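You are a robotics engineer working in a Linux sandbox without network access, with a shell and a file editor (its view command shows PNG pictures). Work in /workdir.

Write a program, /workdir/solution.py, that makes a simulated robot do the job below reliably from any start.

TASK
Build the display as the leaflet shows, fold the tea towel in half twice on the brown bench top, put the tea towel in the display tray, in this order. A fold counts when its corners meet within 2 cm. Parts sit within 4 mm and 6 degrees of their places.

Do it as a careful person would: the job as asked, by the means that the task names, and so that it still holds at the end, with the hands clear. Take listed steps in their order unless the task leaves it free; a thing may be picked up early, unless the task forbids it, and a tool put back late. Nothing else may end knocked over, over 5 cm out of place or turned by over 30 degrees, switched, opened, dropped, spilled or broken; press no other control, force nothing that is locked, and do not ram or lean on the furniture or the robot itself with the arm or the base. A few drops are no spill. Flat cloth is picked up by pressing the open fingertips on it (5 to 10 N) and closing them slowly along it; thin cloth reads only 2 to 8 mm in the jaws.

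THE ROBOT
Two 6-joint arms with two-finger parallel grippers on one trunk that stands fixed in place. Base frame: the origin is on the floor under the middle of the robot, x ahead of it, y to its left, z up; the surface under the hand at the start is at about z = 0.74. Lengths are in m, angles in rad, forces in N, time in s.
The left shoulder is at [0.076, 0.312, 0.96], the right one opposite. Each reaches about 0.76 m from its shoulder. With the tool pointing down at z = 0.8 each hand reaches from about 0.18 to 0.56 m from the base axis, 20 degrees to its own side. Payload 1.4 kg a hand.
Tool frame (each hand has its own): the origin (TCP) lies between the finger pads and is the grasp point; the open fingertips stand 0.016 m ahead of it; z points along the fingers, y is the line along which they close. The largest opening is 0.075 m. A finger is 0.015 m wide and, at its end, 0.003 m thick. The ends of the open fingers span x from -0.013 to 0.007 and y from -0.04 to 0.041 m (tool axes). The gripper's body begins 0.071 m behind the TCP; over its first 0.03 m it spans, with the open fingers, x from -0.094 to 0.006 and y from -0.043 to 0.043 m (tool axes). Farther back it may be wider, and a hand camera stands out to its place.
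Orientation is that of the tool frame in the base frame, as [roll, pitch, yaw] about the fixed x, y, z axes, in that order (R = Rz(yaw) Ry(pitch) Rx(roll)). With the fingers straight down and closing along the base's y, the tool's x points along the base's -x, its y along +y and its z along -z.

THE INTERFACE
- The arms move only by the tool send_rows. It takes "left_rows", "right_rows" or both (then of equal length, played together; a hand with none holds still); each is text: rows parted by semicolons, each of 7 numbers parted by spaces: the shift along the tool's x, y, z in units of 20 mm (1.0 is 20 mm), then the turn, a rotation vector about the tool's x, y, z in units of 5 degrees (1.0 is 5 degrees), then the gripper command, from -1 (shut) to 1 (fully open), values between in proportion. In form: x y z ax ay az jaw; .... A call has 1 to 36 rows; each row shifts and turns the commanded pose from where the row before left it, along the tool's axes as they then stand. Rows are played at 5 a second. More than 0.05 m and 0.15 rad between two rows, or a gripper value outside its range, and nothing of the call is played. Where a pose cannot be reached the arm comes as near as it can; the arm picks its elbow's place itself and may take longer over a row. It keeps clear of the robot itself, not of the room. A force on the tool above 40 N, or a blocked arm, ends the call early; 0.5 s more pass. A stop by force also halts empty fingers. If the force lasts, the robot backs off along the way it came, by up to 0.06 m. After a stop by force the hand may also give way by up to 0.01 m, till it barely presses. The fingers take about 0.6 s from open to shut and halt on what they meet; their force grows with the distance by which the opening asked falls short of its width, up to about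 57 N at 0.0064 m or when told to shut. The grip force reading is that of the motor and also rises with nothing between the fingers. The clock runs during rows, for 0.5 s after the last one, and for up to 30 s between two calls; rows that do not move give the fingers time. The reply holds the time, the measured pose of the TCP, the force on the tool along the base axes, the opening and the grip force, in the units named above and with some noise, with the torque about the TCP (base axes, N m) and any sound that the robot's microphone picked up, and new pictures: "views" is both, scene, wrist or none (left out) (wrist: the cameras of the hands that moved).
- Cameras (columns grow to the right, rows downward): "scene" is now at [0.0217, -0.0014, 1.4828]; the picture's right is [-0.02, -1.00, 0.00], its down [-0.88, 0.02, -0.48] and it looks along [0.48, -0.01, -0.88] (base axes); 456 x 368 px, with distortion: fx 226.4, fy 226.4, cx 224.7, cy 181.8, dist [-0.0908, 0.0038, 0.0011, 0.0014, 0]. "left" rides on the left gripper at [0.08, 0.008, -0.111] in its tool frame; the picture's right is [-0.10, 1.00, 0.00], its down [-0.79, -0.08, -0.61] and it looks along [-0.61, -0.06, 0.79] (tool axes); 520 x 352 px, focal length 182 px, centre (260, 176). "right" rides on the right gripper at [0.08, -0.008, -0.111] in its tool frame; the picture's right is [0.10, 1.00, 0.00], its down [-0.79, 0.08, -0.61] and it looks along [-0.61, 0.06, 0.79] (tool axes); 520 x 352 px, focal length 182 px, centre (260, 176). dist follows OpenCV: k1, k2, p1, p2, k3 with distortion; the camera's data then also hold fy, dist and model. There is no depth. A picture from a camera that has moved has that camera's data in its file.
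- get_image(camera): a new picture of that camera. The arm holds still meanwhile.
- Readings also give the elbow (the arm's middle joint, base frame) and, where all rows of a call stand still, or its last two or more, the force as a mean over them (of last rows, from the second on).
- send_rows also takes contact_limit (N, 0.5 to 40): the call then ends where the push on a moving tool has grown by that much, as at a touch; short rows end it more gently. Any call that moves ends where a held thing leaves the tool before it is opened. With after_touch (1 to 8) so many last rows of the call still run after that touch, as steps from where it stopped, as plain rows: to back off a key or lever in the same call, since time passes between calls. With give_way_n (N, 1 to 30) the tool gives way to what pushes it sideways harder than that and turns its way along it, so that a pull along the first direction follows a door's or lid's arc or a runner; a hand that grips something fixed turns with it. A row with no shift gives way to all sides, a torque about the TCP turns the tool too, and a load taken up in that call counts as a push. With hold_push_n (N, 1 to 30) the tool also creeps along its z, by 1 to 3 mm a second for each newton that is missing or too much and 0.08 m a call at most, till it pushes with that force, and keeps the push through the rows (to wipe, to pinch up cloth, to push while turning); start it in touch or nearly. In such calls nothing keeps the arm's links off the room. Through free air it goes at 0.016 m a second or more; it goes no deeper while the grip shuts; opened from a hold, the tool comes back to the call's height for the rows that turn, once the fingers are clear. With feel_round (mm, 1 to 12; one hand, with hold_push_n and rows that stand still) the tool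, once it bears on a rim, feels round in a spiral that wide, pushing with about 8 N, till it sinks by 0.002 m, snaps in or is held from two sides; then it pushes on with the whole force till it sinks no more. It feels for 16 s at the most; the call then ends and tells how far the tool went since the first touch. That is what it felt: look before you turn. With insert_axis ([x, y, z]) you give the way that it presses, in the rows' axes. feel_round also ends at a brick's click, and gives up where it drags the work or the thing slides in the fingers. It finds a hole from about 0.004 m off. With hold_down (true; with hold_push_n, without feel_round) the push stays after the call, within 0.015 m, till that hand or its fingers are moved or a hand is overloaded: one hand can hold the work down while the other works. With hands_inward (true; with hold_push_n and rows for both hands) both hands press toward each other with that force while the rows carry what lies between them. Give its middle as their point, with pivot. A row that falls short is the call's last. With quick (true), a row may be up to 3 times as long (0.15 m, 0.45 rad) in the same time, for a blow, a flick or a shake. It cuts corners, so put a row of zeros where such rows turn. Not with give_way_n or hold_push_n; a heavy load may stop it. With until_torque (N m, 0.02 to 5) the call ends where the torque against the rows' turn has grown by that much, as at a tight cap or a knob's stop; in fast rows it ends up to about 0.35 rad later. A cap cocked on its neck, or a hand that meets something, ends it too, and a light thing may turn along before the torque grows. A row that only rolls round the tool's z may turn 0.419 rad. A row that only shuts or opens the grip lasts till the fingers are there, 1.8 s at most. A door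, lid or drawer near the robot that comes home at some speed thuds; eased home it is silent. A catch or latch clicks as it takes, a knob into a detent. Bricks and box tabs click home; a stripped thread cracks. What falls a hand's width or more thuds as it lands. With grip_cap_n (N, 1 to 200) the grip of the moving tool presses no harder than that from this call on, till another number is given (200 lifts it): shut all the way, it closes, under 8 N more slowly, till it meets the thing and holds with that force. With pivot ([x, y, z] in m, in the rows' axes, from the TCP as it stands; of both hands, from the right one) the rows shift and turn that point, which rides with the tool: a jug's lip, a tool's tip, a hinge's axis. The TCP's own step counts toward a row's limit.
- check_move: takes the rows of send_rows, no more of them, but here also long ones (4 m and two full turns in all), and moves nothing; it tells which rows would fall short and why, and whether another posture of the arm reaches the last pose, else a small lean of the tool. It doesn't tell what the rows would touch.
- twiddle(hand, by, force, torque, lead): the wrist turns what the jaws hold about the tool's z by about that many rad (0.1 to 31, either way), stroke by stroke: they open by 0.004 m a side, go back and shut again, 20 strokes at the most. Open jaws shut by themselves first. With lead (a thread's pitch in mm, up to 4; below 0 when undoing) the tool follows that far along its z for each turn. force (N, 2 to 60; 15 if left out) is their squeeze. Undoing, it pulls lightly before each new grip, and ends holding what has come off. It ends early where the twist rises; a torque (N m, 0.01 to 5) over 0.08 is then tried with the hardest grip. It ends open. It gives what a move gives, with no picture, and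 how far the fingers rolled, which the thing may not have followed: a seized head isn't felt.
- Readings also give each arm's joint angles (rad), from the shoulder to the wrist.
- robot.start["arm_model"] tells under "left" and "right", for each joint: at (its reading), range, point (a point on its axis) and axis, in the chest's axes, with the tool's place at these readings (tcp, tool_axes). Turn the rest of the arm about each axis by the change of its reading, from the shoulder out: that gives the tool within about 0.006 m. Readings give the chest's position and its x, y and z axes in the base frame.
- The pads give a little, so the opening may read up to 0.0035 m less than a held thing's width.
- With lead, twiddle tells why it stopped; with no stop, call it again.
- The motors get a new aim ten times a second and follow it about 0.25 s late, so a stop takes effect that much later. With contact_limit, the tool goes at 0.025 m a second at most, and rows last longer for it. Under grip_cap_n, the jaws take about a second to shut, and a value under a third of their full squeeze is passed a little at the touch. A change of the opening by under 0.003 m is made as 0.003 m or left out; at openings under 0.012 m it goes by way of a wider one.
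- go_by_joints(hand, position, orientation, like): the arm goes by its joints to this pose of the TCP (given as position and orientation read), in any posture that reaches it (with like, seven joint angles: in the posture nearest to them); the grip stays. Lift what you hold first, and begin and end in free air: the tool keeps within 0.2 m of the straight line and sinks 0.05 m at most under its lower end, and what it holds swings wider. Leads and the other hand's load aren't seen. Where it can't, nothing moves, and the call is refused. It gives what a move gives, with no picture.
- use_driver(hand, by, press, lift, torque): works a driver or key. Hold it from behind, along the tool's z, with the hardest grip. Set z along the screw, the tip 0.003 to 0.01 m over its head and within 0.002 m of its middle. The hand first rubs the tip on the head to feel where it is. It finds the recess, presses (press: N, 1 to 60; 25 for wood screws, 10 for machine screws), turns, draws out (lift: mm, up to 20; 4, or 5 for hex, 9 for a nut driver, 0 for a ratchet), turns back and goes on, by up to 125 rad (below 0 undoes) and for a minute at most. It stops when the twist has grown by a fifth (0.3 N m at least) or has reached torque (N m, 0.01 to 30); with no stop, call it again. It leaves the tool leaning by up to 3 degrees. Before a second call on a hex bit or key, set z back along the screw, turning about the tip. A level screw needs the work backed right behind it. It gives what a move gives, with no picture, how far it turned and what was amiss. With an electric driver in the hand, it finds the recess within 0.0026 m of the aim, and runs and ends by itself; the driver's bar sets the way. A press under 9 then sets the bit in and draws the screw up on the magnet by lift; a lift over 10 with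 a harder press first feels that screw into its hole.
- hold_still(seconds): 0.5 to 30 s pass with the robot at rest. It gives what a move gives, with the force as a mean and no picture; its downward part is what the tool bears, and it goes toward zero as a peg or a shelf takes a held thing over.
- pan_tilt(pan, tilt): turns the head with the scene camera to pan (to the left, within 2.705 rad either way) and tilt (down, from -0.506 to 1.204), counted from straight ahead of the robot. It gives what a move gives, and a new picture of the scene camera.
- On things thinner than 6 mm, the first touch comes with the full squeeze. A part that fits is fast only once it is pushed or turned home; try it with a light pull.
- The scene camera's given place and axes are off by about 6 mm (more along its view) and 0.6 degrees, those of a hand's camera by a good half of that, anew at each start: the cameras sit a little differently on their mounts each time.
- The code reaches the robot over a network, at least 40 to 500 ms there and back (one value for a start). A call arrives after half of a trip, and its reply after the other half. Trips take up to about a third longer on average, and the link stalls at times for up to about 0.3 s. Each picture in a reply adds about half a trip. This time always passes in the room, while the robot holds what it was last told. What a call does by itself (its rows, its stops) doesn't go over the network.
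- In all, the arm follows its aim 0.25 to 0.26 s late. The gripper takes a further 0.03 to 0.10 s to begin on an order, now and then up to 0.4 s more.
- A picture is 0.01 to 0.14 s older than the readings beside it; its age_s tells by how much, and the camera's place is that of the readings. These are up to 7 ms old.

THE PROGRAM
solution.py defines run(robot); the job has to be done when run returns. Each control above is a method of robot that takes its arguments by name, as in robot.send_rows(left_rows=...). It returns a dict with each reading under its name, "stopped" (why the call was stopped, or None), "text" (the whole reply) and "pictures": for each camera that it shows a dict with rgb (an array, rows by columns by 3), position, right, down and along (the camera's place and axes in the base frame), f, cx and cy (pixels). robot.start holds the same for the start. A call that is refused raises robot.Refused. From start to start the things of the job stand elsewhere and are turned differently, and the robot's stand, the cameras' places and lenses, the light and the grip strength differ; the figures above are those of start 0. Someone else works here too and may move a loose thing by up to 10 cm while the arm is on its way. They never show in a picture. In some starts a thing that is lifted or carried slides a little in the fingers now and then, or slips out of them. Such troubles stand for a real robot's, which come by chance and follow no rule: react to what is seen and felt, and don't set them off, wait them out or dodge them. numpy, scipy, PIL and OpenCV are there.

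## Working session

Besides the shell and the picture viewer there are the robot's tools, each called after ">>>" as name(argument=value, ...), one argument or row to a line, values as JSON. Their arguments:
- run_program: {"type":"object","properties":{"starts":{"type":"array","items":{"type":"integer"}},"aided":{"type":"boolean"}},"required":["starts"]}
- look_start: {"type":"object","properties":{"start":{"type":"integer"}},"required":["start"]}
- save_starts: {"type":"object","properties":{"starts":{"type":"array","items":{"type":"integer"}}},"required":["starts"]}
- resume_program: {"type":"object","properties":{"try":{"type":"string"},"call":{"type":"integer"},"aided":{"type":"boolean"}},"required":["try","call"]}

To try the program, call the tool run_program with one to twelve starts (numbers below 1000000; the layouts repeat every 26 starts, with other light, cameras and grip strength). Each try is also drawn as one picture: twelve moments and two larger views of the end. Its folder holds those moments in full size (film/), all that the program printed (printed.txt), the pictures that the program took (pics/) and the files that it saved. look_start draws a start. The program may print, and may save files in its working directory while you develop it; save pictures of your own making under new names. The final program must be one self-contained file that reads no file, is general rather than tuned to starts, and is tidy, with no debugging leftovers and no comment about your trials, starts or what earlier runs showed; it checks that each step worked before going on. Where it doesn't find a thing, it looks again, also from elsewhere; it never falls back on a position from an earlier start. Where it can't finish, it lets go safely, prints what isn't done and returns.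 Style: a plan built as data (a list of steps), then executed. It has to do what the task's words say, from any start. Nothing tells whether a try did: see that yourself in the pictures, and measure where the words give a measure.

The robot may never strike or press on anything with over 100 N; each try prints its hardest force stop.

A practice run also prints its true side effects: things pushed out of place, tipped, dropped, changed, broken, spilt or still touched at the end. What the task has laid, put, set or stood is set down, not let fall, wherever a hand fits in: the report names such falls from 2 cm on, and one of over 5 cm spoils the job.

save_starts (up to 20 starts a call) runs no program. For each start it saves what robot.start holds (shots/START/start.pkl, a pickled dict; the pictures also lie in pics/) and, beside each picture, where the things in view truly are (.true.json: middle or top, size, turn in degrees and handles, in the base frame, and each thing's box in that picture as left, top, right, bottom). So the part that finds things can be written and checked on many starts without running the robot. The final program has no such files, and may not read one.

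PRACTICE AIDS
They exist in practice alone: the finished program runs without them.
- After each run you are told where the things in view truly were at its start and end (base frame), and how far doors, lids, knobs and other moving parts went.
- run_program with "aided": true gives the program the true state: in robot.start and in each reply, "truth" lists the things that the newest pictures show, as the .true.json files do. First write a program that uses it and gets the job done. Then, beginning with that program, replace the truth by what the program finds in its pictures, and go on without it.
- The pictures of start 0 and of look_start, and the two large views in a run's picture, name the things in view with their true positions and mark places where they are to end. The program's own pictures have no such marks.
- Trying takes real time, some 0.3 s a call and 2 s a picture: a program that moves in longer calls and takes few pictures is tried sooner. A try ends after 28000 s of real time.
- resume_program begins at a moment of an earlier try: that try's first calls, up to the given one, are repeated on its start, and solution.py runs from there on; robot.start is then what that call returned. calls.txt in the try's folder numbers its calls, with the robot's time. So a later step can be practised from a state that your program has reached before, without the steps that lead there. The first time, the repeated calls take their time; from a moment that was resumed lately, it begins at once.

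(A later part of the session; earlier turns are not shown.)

>>> run_program(
  starts=[156,159,161,162,168,175,183,186,189,196,202,207],
  aided=true,
)

```text
start 156: the program ran to its end; ended at 603 s after 255 calls; force stops 0; side effects: none; picture: runs/061_start156/film.png
truly, at the start (base frame, m): display tray middle [0.516, -0.34, 0.754], turned -53.0 degrees; sign post middle [0.56, 0.523, 0.799], turned 166.0 degrees; sign post middle [0.549, 0.48, 0.799], turned 166.0 degrees; dark green sign middle [0.363, 0.565, 0.765], turned 139.0 degrees; cream label block middle [0.317, 0.4, 0.763], turned -12.0 degrees; little woven hoop middle [0.534, 0.417, 0.788], turned -104.0 degrees; tea towel middle [0.445, 0.11, 0.741], its own corners [[0.279, -0.123, 0.741], [0.596, -0.127, 0.745], [0.604, 0.335, 0.741], [0.287, 0.338, 0.741]], 100% lying open; brown bench top top [0.63, 0.1, 0.74], turned -90.0 degrees; display tray top [0.506, -0.348, 0.745], turned -53.0 degrees; post block middle [0.546, 0.465, 0.751], turned -104.0 degrees
truly, at the end (base frame, m): display tray middle [0.337, -0.027, 0.754], turned -178.0 degrees; tea towel middle [0.328, -0.014, 0.751], its own corners [[0.4, -0.118, 0.746], [0.407, -0.113, 0.755], [0.399, -0.129, 0.748], [0.403, -0.119, 0.748]], 25% lying open; brown bench top top [0.63, 0.1, 0.74], turned -90.0 degrees; post block middle [0.546, 0.465, 0.751], turned -104.0 degrees
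11:26 12:46 13:60  a -4 2 5 4 -0 T60,40 a -1 3 4 2 -4 a -2 -3 w 7.3 2.1 L0.6 s125  120 F1 W20 -2,7 -19,6 t29 0.52
14:120 15:134  a 11 9 7 8 8 a 4 1 i22 i21 m0 w 7.0 3.5 L0.8 s125  180 F2 W19 -8,1 3,18 -8,-7 3,9 t39 0.27 0231
16:180 17:194 18:220  a 2 -3 w 5.9 2.1 L-0.2 s0  254 S W19 -3,1 7,16 -6,-4 4,10 t43 0.25
  in tray [23. 28.]
calls 255 sim 602s real 831s cpu 35s

start 159: the program ran to its end; ended at 300 s after 134 calls; force stops 0; side effects: none; picture: runs/061_start159/film.png
truly, at the start (base frame, m): display tray middle [0.502, -0.433, 0.754], turned 29.0 degrees; sign post middle [0.595, 0.437, 0.799], turned -177.0 degrees; sign post middle [0.598, 0.393, 0.799], turned -177.0 degrees; dark green sign middle [0.327, 0.401, 0.765], turned -114.0 degrees; cream label block middle [0.436, 0.314, 0.763], turned -56.0 degrees; little woven hoop middle [0.602, 0.328, 0.788], turned -87.0 degrees; tea towel middle [0.375, 0.009, 0.741], its own corners [[0.199, -0.216, 0.741], [0.515, -0.234, 0.745], [0.544, 0.226, 0.741], [0.227, 0.244, 0.741]], 100% lying open; brown bench top top [0.58, 0.0, 0.74], turned -90.0 degrees; display tray top [0.508, -0.443, 0.745], turned 29.0 degrees; post block middle [0.599, 0.378, 0.751], turned -87.0 degrees; display leaflet middle [0.688, 0.004, 0.873], turned -96.0 degrees
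truly, at the end (base frame, m): display tray middle [0.371, -0.494, 0.754], turned -90.0 degrees; tea towel middle [0.367, -0.012, 0.742], its own corners [[0.52, -0.179, 0.741], [0.528, 0.138, 0.745], [0.421, 0.143, 0.741], [0.408, -0.173, 0.741]], 61% lying open; brown bench top top [0.58, 0.0, 0.74], turned -90.0 degrees
11:26 12:59 13:74  a 37 34 25 16 2 T-60,-40 a 32 30 20 10 -6 a -3 -2 w 2.4 2.4 L0.3 s65  133 F1 W112 112,-6 107,-4 t19 0.61
calls 134 sim 300s real 381s cpu 27s

start 161: the program ran to its end; ended at 635 s after 275 calls; force stops 0; side effects: none; picture: runs/061_start161/film.png
truly, at the start (base frame, m): display tray middle [0.487, -0.419, 0.754], turned 94.0 degrees; sign post middle [0.598, 0.338, 0.799], turned 147.0 degrees; sign post middle [0.574, 0.3, 0.799], turned 147.0 degrees; dark green sign middle [0.434, 0.357, 0.765], turned -108.0 degrees; cream label block middle [0.314, 0.221, 0.763], turned 167.0 degrees; little woven hoop middle [0.539, 0.246, 0.788], turned -123.0 degrees; tea towel middle [0.445, -0.04, 0.741], its own corners [[0.279, -0.273, 0.741], [0.596, -0.277, 0.745], [0.604, 0.185, 0.741], [0.287, 0.188, 0.741]], 100% lying open; brown bench top top [0.63, -0.05, 0.74], turned -90.0 degrees; display tray top [0.499, -0.418, 0.745], turned 94.0 degrees; post block middle [0.566, 0.287, 0.751], turned -123.0 degrees
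truly, at the end (base frame, m): display tray middle [0.339, -0.018, 0.754], turned -180.0 degrees; sign post middle [0.598, 0.338, 0.799], turned 147.0 degrees; sign post middle [0.574, 0.3, 0.799], turned 147.0 degrees; little woven hoop middle [0.539, 0.246, 0.788], turned -123.0 degrees; tea towel middle [0.34, -0.004, 0.751], its own corners [[0.412, -0.122, 0.746], [0.417, -0.096, 0.756], [0.422, -0.098, 0.75], [0.416, -0.115, 0.747]], 25% lying open; brown bench top top [0.63, -0.05, 0.74], turned -90.0 degrees
11:26 12:68 13:82  a -7 -0 1 0 -4 T60,40 a -3 1 2 1 -4 a -3 -2 w 5.9 2.2 L0.6 s125  141 F1 W7 4,-6 0,-4 t16 0.53
14:141 15:155  a 12 14 13 13 14 a 1 -1 i9 i10 m-0 w 7.8 3.7 L0.8 s125  200 F2 W12 -7,-1 -5,3 -4,-7 -2,-3 t40 0.27 0321
16:200 17:214 18:239  a -8 3 w 3.0 8.9 L-0.3 s0  274 S W28 -4,-6 -5,2 -5,-25 -6,-17 t34 0.25
  in tray [30. 15.]
calls 275 sim 634s real 864s cpu 39s

start 162: the program ran to its end; ended at 618 s after 317 calls; force stops 0; side effects: none; picture: runs/061_start162/film.png
truly, at the start (base frame, m): display tray middle [0.566, -0.542, 0.754], turned 91.0 degrees; sign post middle [0.453, 0.36, 0.799], turned -161.0 degrees; sign post middle [0.467, 0.318, 0.799], turned -161.0 degrees; dark green sign middle [0.306, 0.239, 0.765], turned -30.0 degrees; cream label block middle [0.62, 0.25, 0.763], turned 62.0 degrees; little woven hoop middle [0.488, 0.256, 0.788], turned -71.0 degrees; tea towel middle [0.412, -0.098, 0.741], its own corners [[0.236, -0.323, 0.741], [0.552, -0.341, 0.745], [0.582, 0.119, 0.741], [0.265, 0.137, 0.741]], 100% lying open; brown bench top top [0.58, -0.1, 0.74], turned -90.0 degrees; display tray top [0.578, -0.542, 0.745], turned 91.0 degrees; post block middle [0.472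, 0.303, 0.751], turned -71.0 degrees
truly, at the end (base frame, m): display tray middle [0.265, -0.012, 0.754], turned 178.0 degrees; sign post middle [0.467, 0.318, 0.799], turned -161.0 degrees; dark green sign middle [0.306, 0.239, 0.765], turned -30.0 degrees; cream label block middle [0.62, 0.25, 0.763], turned 62.0 degrees; little woven hoop middle [0.488, 0.256, 0.788], turned -71.0 degrees; tea towel middle [0.258, 0.005, 0.752], its own corners [[0.316, -0.109, 0.746], [0.325, -0.102, 0.756], [0.328, -0.106, 0.748], [0.326, -0.102, 0.746]], 25% lying open; brown bench top top [0.58, -0.1, 0.74], turned -90.0 degrees; post block middle [0.472, 0.303, 0.751], turned -71.0 degrees
11:26 12:88 13:103  a -11 -3 2 2 -1 T60,40 a -9 -2 2 2 0 a -1 1 w 8.4 2.3 L0.3 s125  162 F1 W8 -4,-6 1,-5 t28 0.5
14:162 15:176  a 11 11 9 8 5 a 4 -2 i15 i15 m-2 w 2.1 2.3 L0.6 s125  223 F2 W20 -14,1 -3,13 -14,-9 -3,3 t36 0.27 0321
16:223 17:237 18:279  a 2 -1 w 3.2 3.2 L-0.7 s0  316 S W15 -10,-7 -3,4 -9,-7 -2,4 t49 0.25
  in tray [37. 24.]
calls 317 sim 618s real 798s cpu 47s

start 168: the program ran to its end; ended at 591 s after 272 calls; force stops 0; side effects: none; picture: runs/061_start168/film.png
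truly, at the start (base frame, m): display tray middle [0.426, -0.482, 0.754], turned 85.0 degrees; sign post middle [0.509, 0.353, 0.799], turned 156.0 degrees; sign post middle [0.49, 0.312, 0.799], turned 156.0 degrees; dark green sign middle [0.321, 0.248, 0.765], turned -9.0 degrees; cream label block middle [0.272, 0.389, 0.763], turned 69.0 degrees; little woven hoop middle [0.464, 0.252, 0.788], turned -114.0 degrees; tea towel middle [0.395, -0.04, 0.741], its own corners [[0.229, -0.273, 0.741], [0.546, -0.277, 0.745], [0.554, 0.185, 0.741], [0.237, 0.188, 0.741]], 100% lying open; brown bench top top [0.58, -0.05, 0.74], turned -90.0 degrees; display tray top [0.438, -0.483, 0.745], turned 85.0 degrees; post block middle [0.484, 0.298, 0.751], turned -114.0 degrees
truly, at the end (base frame, m): display tray middle [0.326, -0.032, 0.754], turned -177.0 degrees; little woven hoop middle [0.464, 0.252, 0.788], turned -114.0 degrees; tea towel middle [0.319, -0.022, 0.75], its own corners [[0.39, -0.135, 0.746], [0.386, -0.121, 0.757], [0.403, -0.115, 0.748], [0.408, -0.12, 0.746]], 26% lying open; brown bench top top [0.58, -0.05, 0.74], turned -90.0 degrees; post block middle [0.484, 0.298, 0.751], turned -114.0 degrees
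11:24 12:63 13:77  a -6 -2 -4 -6 -11 T60,40 a -11 -4 0 2 1 a -6 1 w 2.9 2.9 L0.6 s125  136 F1 W10 1,-8 6,-7 t15 0.54
14:136 15:150  a 10 12 11 11 12 a -2 2 i7 m0 w 6.8 5.4 L0.8 s125  196 F2 W22 -19,-7 -16,-2 -3,-10 0,-5 t29 0.28 0321
16:196 17:210 18:235  a -4 -3 w 3.6 4.3 L-0.3 s0  271 S W24 -17,-15 -17,-5 4,-14 4,-4 t32 0.26
  in tray [18. 22.]
calls 272 sim 590s real 792s cpu 39s

start 175: the program ran to its end; ended at 537 s after 274 calls; force stops 0; side effects: none; picture: runs/061_start175/film.png
truly, at the start (base frame, m): display tray middle [0.517, -0.351, 0.754], turned 17.0 degrees; sign post middle [0.555, 0.574, 0.799], turned -170.0 degrees; sign post middle [0.563, 0.53, 0.799], turned -170.0 degrees; dark green sign middle [0.475, 0.463, 0.765], turned -85.0 degrees; cream label block middle [0.295, 0.384, 0.763], turned 15.0 degrees; little woven hoop middle [0.574, 0.466, 0.788], turned -80.0 degrees; tea towel middle [0.495, 0.118, 0.741], its own corners [[0.347, -0.127, 0.741], [0.663, -0.107, 0.745], [0.637, 0.354, 0.741], [0.321, 0.334, 0.741]], 100% lying open; brown bench top top [0.63, 0.1, 0.74], turned -90.0 degrees; display tray top [0.52, -0.362, 0.745], turned 17.0 degrees; post block middle [0.565, 0.515, 0.751], turned -80.0 degrees
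truly, at the end (base frame, m): display tray middle [0.343, -0.014, 0.754], turned 177.0 degrees; tea towel middle [0.34, -0.011, 0.751], its own corners [[0.406, -0.121, 0.746], [0.38, -0.126, 0.758], [0.396, -0.128, 0.749], [0.393, -0.132, 0.746]], 25% lying open; brown bench top top [0.63, 0.1, 0.74], turned -90.0 degrees
11:26 12:47 13:61  a -6 -0 4 3 -3 T60,40 a -5 0 4 3 -2 a -3 -3 w 4.5 2.2 L0.6 s125  120 F1 W10 3,-7 7,-6 t16 0.53
14:120 15:134  a 11 14 12 13 14 a 3 -0 i8 i9 m-0 w 1.9 2.2 L0.8 s125  181 F2 W36 -30,21 -6,2 -22,13 2,-5 t42 0.26 0321
16:181 17:195 18:238  a -2 -7 w 3.4 7.4 L-0.2 s0  273 S W29 13,11 -16,2 26,5 -3,-4 t40 0.25
  in tray [30. 17.]
calls 274 sim 537s real 721s cpu 40s

start 183: the program ran to its end; ended at 566 s after 267 calls; force stops 0; side effects: none; picture: runs/061_start183/film.png
truly, at the start (base frame, m): display tray middle [0.551, -0.407, 0.754], turned 26.0 degrees; sign post middle [0.496, 0.45, 0.799], turned -173.0 degrees; sign post middle [0.502, 0.405, 0.799], turned -173.0 degrees; dark green sign middle [0.62, 0.601, 0.765], turned -9.0 degrees; cream label block middle [0.385, 0.36, 0.763], turned -76.0 degrees; little woven hoop middle [0.51, 0.341, 0.788], turned -83.0 degrees; tea towel middle [0.541, 0.031, 0.741], its own corners [[0.374, -0.201, 0.741], [0.691, -0.206, 0.745], [0.701, 0.255, 0.741], [0.384, 0.26, 0.741]], 100% lying open; brown bench top top [0.68, 0.05, 0.74], turned -90.0 degrees; display tray top [0.556, -0.418, 0.745], turned 26.0 degrees; post block middle [0.504, 0.39, 0.751], turned -83.0 degrees
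truly, at the end (base frame, m): display tray middle [0.358, -0.007, 0.754], turned 177.0 degrees; tea towel middle [0.363, 0.012, 0.75], its own corners [[0.43, -0.096, 0.746], [0.422, -0.097, 0.756], [0.434, -0.096, 0.749], [0.429, -0.105, 0.748]], 26% lying open; post block middle [0.504, 0.39, 0.751], turned -83.0 degrees
11:26 12:49 13:63  a -9 -3 1 3 1 T60,24 a 0 4 4 2 -4 a -2 1 w 2.4 6.6 L0.6 s125  122 F1 W7 0,-5 1,-5 t18 0.54
14:122 15:136  a 8 12 12 14 16 a 3 3 i12 i13 m1 w 2.2 5.4 L0.8 s125  181 F2 W41 -5,10 0,7 -40,2 -35,-1 t34 0.27 3201
16:181 17:195 18:232  a 4 -2 w 7.4 3.4 L-0.2 s0  266 S W13 1,8 -12,-1 8,1 -5,-8 t42 0.26
  in tray [32. 15.]
calls 267 sim 566s real 788s cpu 38s

start 186: the program ran to its end; ended at 572 s after 273 calls; force stops 0; side effects: none; picture: runs/061_start186/film.png
truly, at the start (base frame, m): display tray middle [0.487, -0.455, 0.754], turned 38.0 degrees; sign post middle [0.514, 0.461, 0.799], turned 179.0 degrees; sign post middle [0.513, 0.416, 0.799], turned 179.0 degrees; dark green sign middle [0.467, 0.554, 0.765], turned -179.0 degrees; cream label block middle [0.303, 0.294, 0.763], turned -129.0 degrees; little woven hoop middle [0.512, 0.351, 0.788], turned -91.0 degrees; tea towel middle [0.474, -0.019, 0.741], its own corners [[0.286, -0.234, 0.741], [0.6, -0.27, 0.745], [0.655, 0.188, 0.741], [0.34, 0.224, 0.741]], 100% lying open; brown bench top top [0.63, 0.0, 0.74], turned -90.0 degrees; display tray top [0.494, -0.464, 0.745], turned 38.0 degrees; post block middle [0.513, 0.401, 0.751], turned -91.0 degrees
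truly, at the end (base frame, m): display tray middle [0.333, -0.014, 0.754], turned -180.0 degrees; tea towel middle [0.333, -0.007, 0.751], its own corners [[0.397, -0.115, 0.746], [0.4, -0.116, 0.754], [0.41, -0.11, 0.748], [0.41, -0.112, 0.746]], 27% lying open; post block middle [0.513, 0.401, 0.751], turned -91.0 degrees
11:26 12:65 13:79  a -5 1 4 3 -1 T60,40 a -2 2 3 1 -4 a -1 -5 w 1.8 6.0 L0.6 s125  138 F1 W10 0,-5 6,-7 t22 0.53
14:138 15:152  a 11 12 12 13 14 a 3 -5 i12 i12 m-0 w 3.9 2.9 L0.8 s125  197 F2 W22 -10,4 -14,1 10,3 6,0 t40 0.27 0321
16:197 17:211 18:238  a -8 -5 w 3.9 3.0 L-0.5 s0  272 S W14 -12,-3 -9,-6 -3,1 0,-2 t49 0.27
  in tray [24. 34.]
calls 273 sim 572s real 730s cpu 39s

start 189: the program ran to its end; ended at 562 s after 282 calls; force stops 0; side effects: none; picture: runs/061_start189/film.png
truly, at the start (base frame, m): display tray middle [0.54, -0.397, 0.754], turned 119.0 degrees; sign post middle [0.475, 0.465, 0.799], turned 168.0 degrees; sign post middle [0.466, 0.421, 0.799], turned 168.0 degrees; dark green sign middle [0.368, 0.418, 0.765], turned -106.0 degrees; cream label block middle [0.707, 0.38, 0.763], turned 108.0 degrees; little woven hoop middle [0.452, 0.357, 0.788], turned -102.0 degrees; tea towel middle [0.445, 0.06, 0.741], its own corners [[0.279, -0.173, 0.741], [0.596, -0.177, 0.745], [0.604, 0.285, 0.741], [0.287, 0.288, 0.741]], 100% lying open; brown bench top top [0.63, 0.05, 0.74], turned -90.0 degrees; display tray top [0.55, -0.391, 0.745], turned 119.0 degrees; post block middle [0.463, 0.406, 0.751], turned -102.0 degrees
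truly, at the end (base frame, m): display tray middle [0.327, 0.006, 0.754], turned 175.0 degrees; cream label block middle [0.707, 0.38, 0.763], turned 108.0 degrees; tea towel middle [0.332, 0.015, 0.753], its own corners [[0.399, -0.087, 0.746], [0.389, -0.095, 0.756], [0.4, -0.099, 0.748], [0.396, -0.095, 0.746]], 26% lying open; brown bench top top [0.63, 0.05, 0.74], turned -90.0 degrees
11:26 12:64 13:78  a -6 -0 0 -1 -7 T60,40 a -7 -1 3 2 -2 a 1 -3 w 5.5 4.0 L0.3 s125  137 F1 W8 0,-7 2,-6 t18 0.54
14:137 15:151  a 8 13 13 14 15 a 7 -1 i13 i13 m-1 w 2.2 2.9 L0.8 s125  195 F2 W11 -6,7 -3,3 1,6 4,2 t37 0.27 0231
16:195 17:209 18:247  a 5 -5 w 3.1 8.6 L-0.3 s0  281 S W16 3,8 -11,4 10,8 -4,4 t39 0.26
  in tray [30. 33.]
calls 282 sim 562s real 762s cpu 44s

start 196: the program ran to its end; ended at 577 s after 287 calls; force stops 0; side effects: none; picture: runs/061_start196/film.png
truly, at the start (base frame, m): display tray middle [0.549, -0.425, 0.754], turned 86.0 degrees; sign post middle [0.517, 0.368, 0.799], turned 180.0 degrees; sign post middle [0.517, 0.323, 0.799], turned 180.0 degrees; dark green sign middle [0.338, 0.4, 0.765], turned 83.0 degrees; cream label block middle [0.651, 0.366, 0.763], turned -142.0 degrees; little woven hoop middle [0.517, 0.258, 0.788], turned -90.0 degrees; tea towel middle [0.445, -0.04, 0.741], its own corners [[0.279, -0.273, 0.741], [0.596, -0.277, 0.745], [0.604, 0.185, 0.741], [0.287, 0.188, 0.741]], 100% lying open; brown bench top top [0.63, -0.05, 0.74], turned -90.0 degrees; post block middle [0.517, 0.308, 0.751], turned -90.0 degrees
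truly, at the end (base frame, m): display tray middle [0.338, -0.008, 0.754], turned 176.0 degrees; sign post middle [0.517, 0.323, 0.799], turned 180.0 degrees; cream label block middle [0.651, 0.366, 0.763], turned -142.0 degrees; little woven hoop middle [0.517, 0.258, 0.788], turned -90.0 degrees; tea towel middle [0.34, 0.018, 0.753], its own corners [[0.424, -0.077, 0.746], [0.346, 0.005, 0.75], [0.377, -0.022, 0.759], [0.414, -0.08, 0.774]], 23% lying open; brown bench top top [0.63, -0.05, 0.74], turned -90.0 degrees
11:26 12:62 13:76  a -6 0 3 2 -1 T60,40 a -3 2 3 1 -3 a -2 -2 w 2.7 2.3 L0.6 s125  134 F1 W19 -3,4 -17,6 t19 0.53
14:134 15:148  a 13 11 8 7 4 a 4 -2 i22 i22 m-0 w 2.9 2.7 L0.8 s125  196 F2 W26 -13,16 4,19 -4,7 13,10 t36 0.27 0231
16:196 17:210 18:252  a 2 -3 w 3.6 2.1 L-0.2 s0  286 S W113 10,3 -31,27 78,-82 36,-58 t42 0.23
  in tray [21. 31.]
calls 287 sim 577s real 766s cpu 43s

start 202: the program ran to its end; ended at 528 s after 254 calls; force stops 0; side effects: none; picture: runs/061_start202/film.png
truly, at the start (base frame, m): display tray middle [0.493, -0.347, 0.754], turned -9.0 degrees; sign post middle [0.448, 0.517, 0.799], turned -149.0 degrees; sign post middle [0.472, 0.479, 0.799], turned -149.0 degrees; dark green sign middle [0.431, 0.616, 0.765], turned 8.0 degrees; cream label block middle [0.296, 0.44, 0.763], turned -83.0 degrees; little woven hoop middle [0.506, 0.423, 0.788], turned -59.0 degrees; tea towel middle [0.464, 0.094, 0.741], its own corners [[0.298, -0.139, 0.741], [0.615, -0.143, 0.745], [0.623, 0.319, 0.741], [0.306, 0.322, 0.741]], 100% lying open; brown bench top top [0.63, 0.1, 0.74], turned -90.0 degrees; display tray top [0.491, -0.359, 0.745], turned -9.0 degrees; post block middle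 [0.48, 0.466, 0.751], turned -59.0 degrees
truly, at the end (base frame, m): display tray middle [0.333, -0.006, 0.754], turned 180.0 degrees; tea towel middle [0.337, 0.001, 0.751], its own corners [[0.407, -0.104, 0.746], [0.358, -0.115, 0.757], [0.381, -0.115, 0.749], [0.397, -0.121, 0.746]], 26% lying open; brown bench top top [0.63, 0.1, 0.74], turned -90.0 degrees; post block middle [0.48, 0.466, 0.751], turned -59.0 degrees
11:26 12:48 13:62  a -5 1 3 1 -3 T60,40 a -6 0 3 3 1 a 1 -4 w 2.8 7.8 L0.3 s125  121 F1 W9 -1,-6 5,-6 t26 0.52
14:121 15:135  a 11 13 12 12 12 a 8 -5 i12 m0 w 2.0 2.6 L0.8 s125  180 F2 W18 2,18 -4,0 8,13 2,-5 t48 0.26 0321
16:180 17:194 18:219  a -2 -4 w 4.0 4.8 L-0.3 s0  253 S W51 9,17 -23,0 48,11 16,-5 t51 0.26
  in tray [22. 17.]
calls 254 sim 528s real 727s cpu 39s

start 207: the program ran to its end; ended at 557 s after 274 calls; force stops 0; side effects: none; picture: runs/061_start207/film.png
truly, at the start (base frame, m): display tray middle [0.484, -0.41, 0.754], turned -53.0 degrees; sign post middle [0.585, 0.515, 0.799], turned -173.0 degrees; sign post middle [0.591, 0.471, 0.799], turned -173.0 degrees; dark green sign middle [0.343, 0.491, 0.765], turned -102.0 degrees; cream label block middle [0.478, 0.444, 0.763], turned 141.0 degrees; little woven hoop middle [0.598, 0.406, 0.788], turned -83.0 degrees; tea towel middle [0.497, 0.075, 0.741], its own corners [[0.341, -0.165, 0.741], [0.658, -0.155, 0.745], [0.647, 0.306, 0.741], [0.33, 0.297, 0.741]], 100% lying open; brown bench top top [0.68, 0.05, 0.74], turned -90.0 degrees; display tray top [0.475, -0.417, 0.745], turned -53.0 degrees; post block middle [0.592, 0.456, 0.751], turned -83.0 degrees
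truly, at the end (base frame, m): display tray middle [0.357, -0.012, 0.754], turned 179.0 degrees; tea towel middle [0.35, -0.001, 0.75], its own corners [[0.424, -0.098, 0.746], [0.424, -0.107, 0.756], [0.428, -0.114, 0.747], [0.432, -0.102, 0.748]], 27% lying open; brown bench top top [0.68, 0.05, 0.74], turned -90.0 degrees; post block middle [0.592, 0.456, 0.751], turned -83.0 degrees
11:29 12:48 13:62  a -4 -1 4 4 0 T-60,-40 a -7 -1 2 0 -5 a -6 -4 w 2.3 2.3 L0.6 s125  121 F1 W6 -1,-4 -1,-4 t18 0.53
14:121 15:135  a 8 11 11 13 14 a -0 -3 i13 i13 m-0 w 5.9 2.6 L0.8 s125  180 F2 W18 -13,4 -4,8 -7,6 2,10 t36 0.27 0231
16:180 17:194 18:238  a 2 -4 w 3.6 4.0 L-0.2 s0  273 S W16 -8,3 -4,7 0,8 4,12 t30 0.27
  in tray [24. 29.]
calls 274 sim 556s real 726s cpu 41s
```

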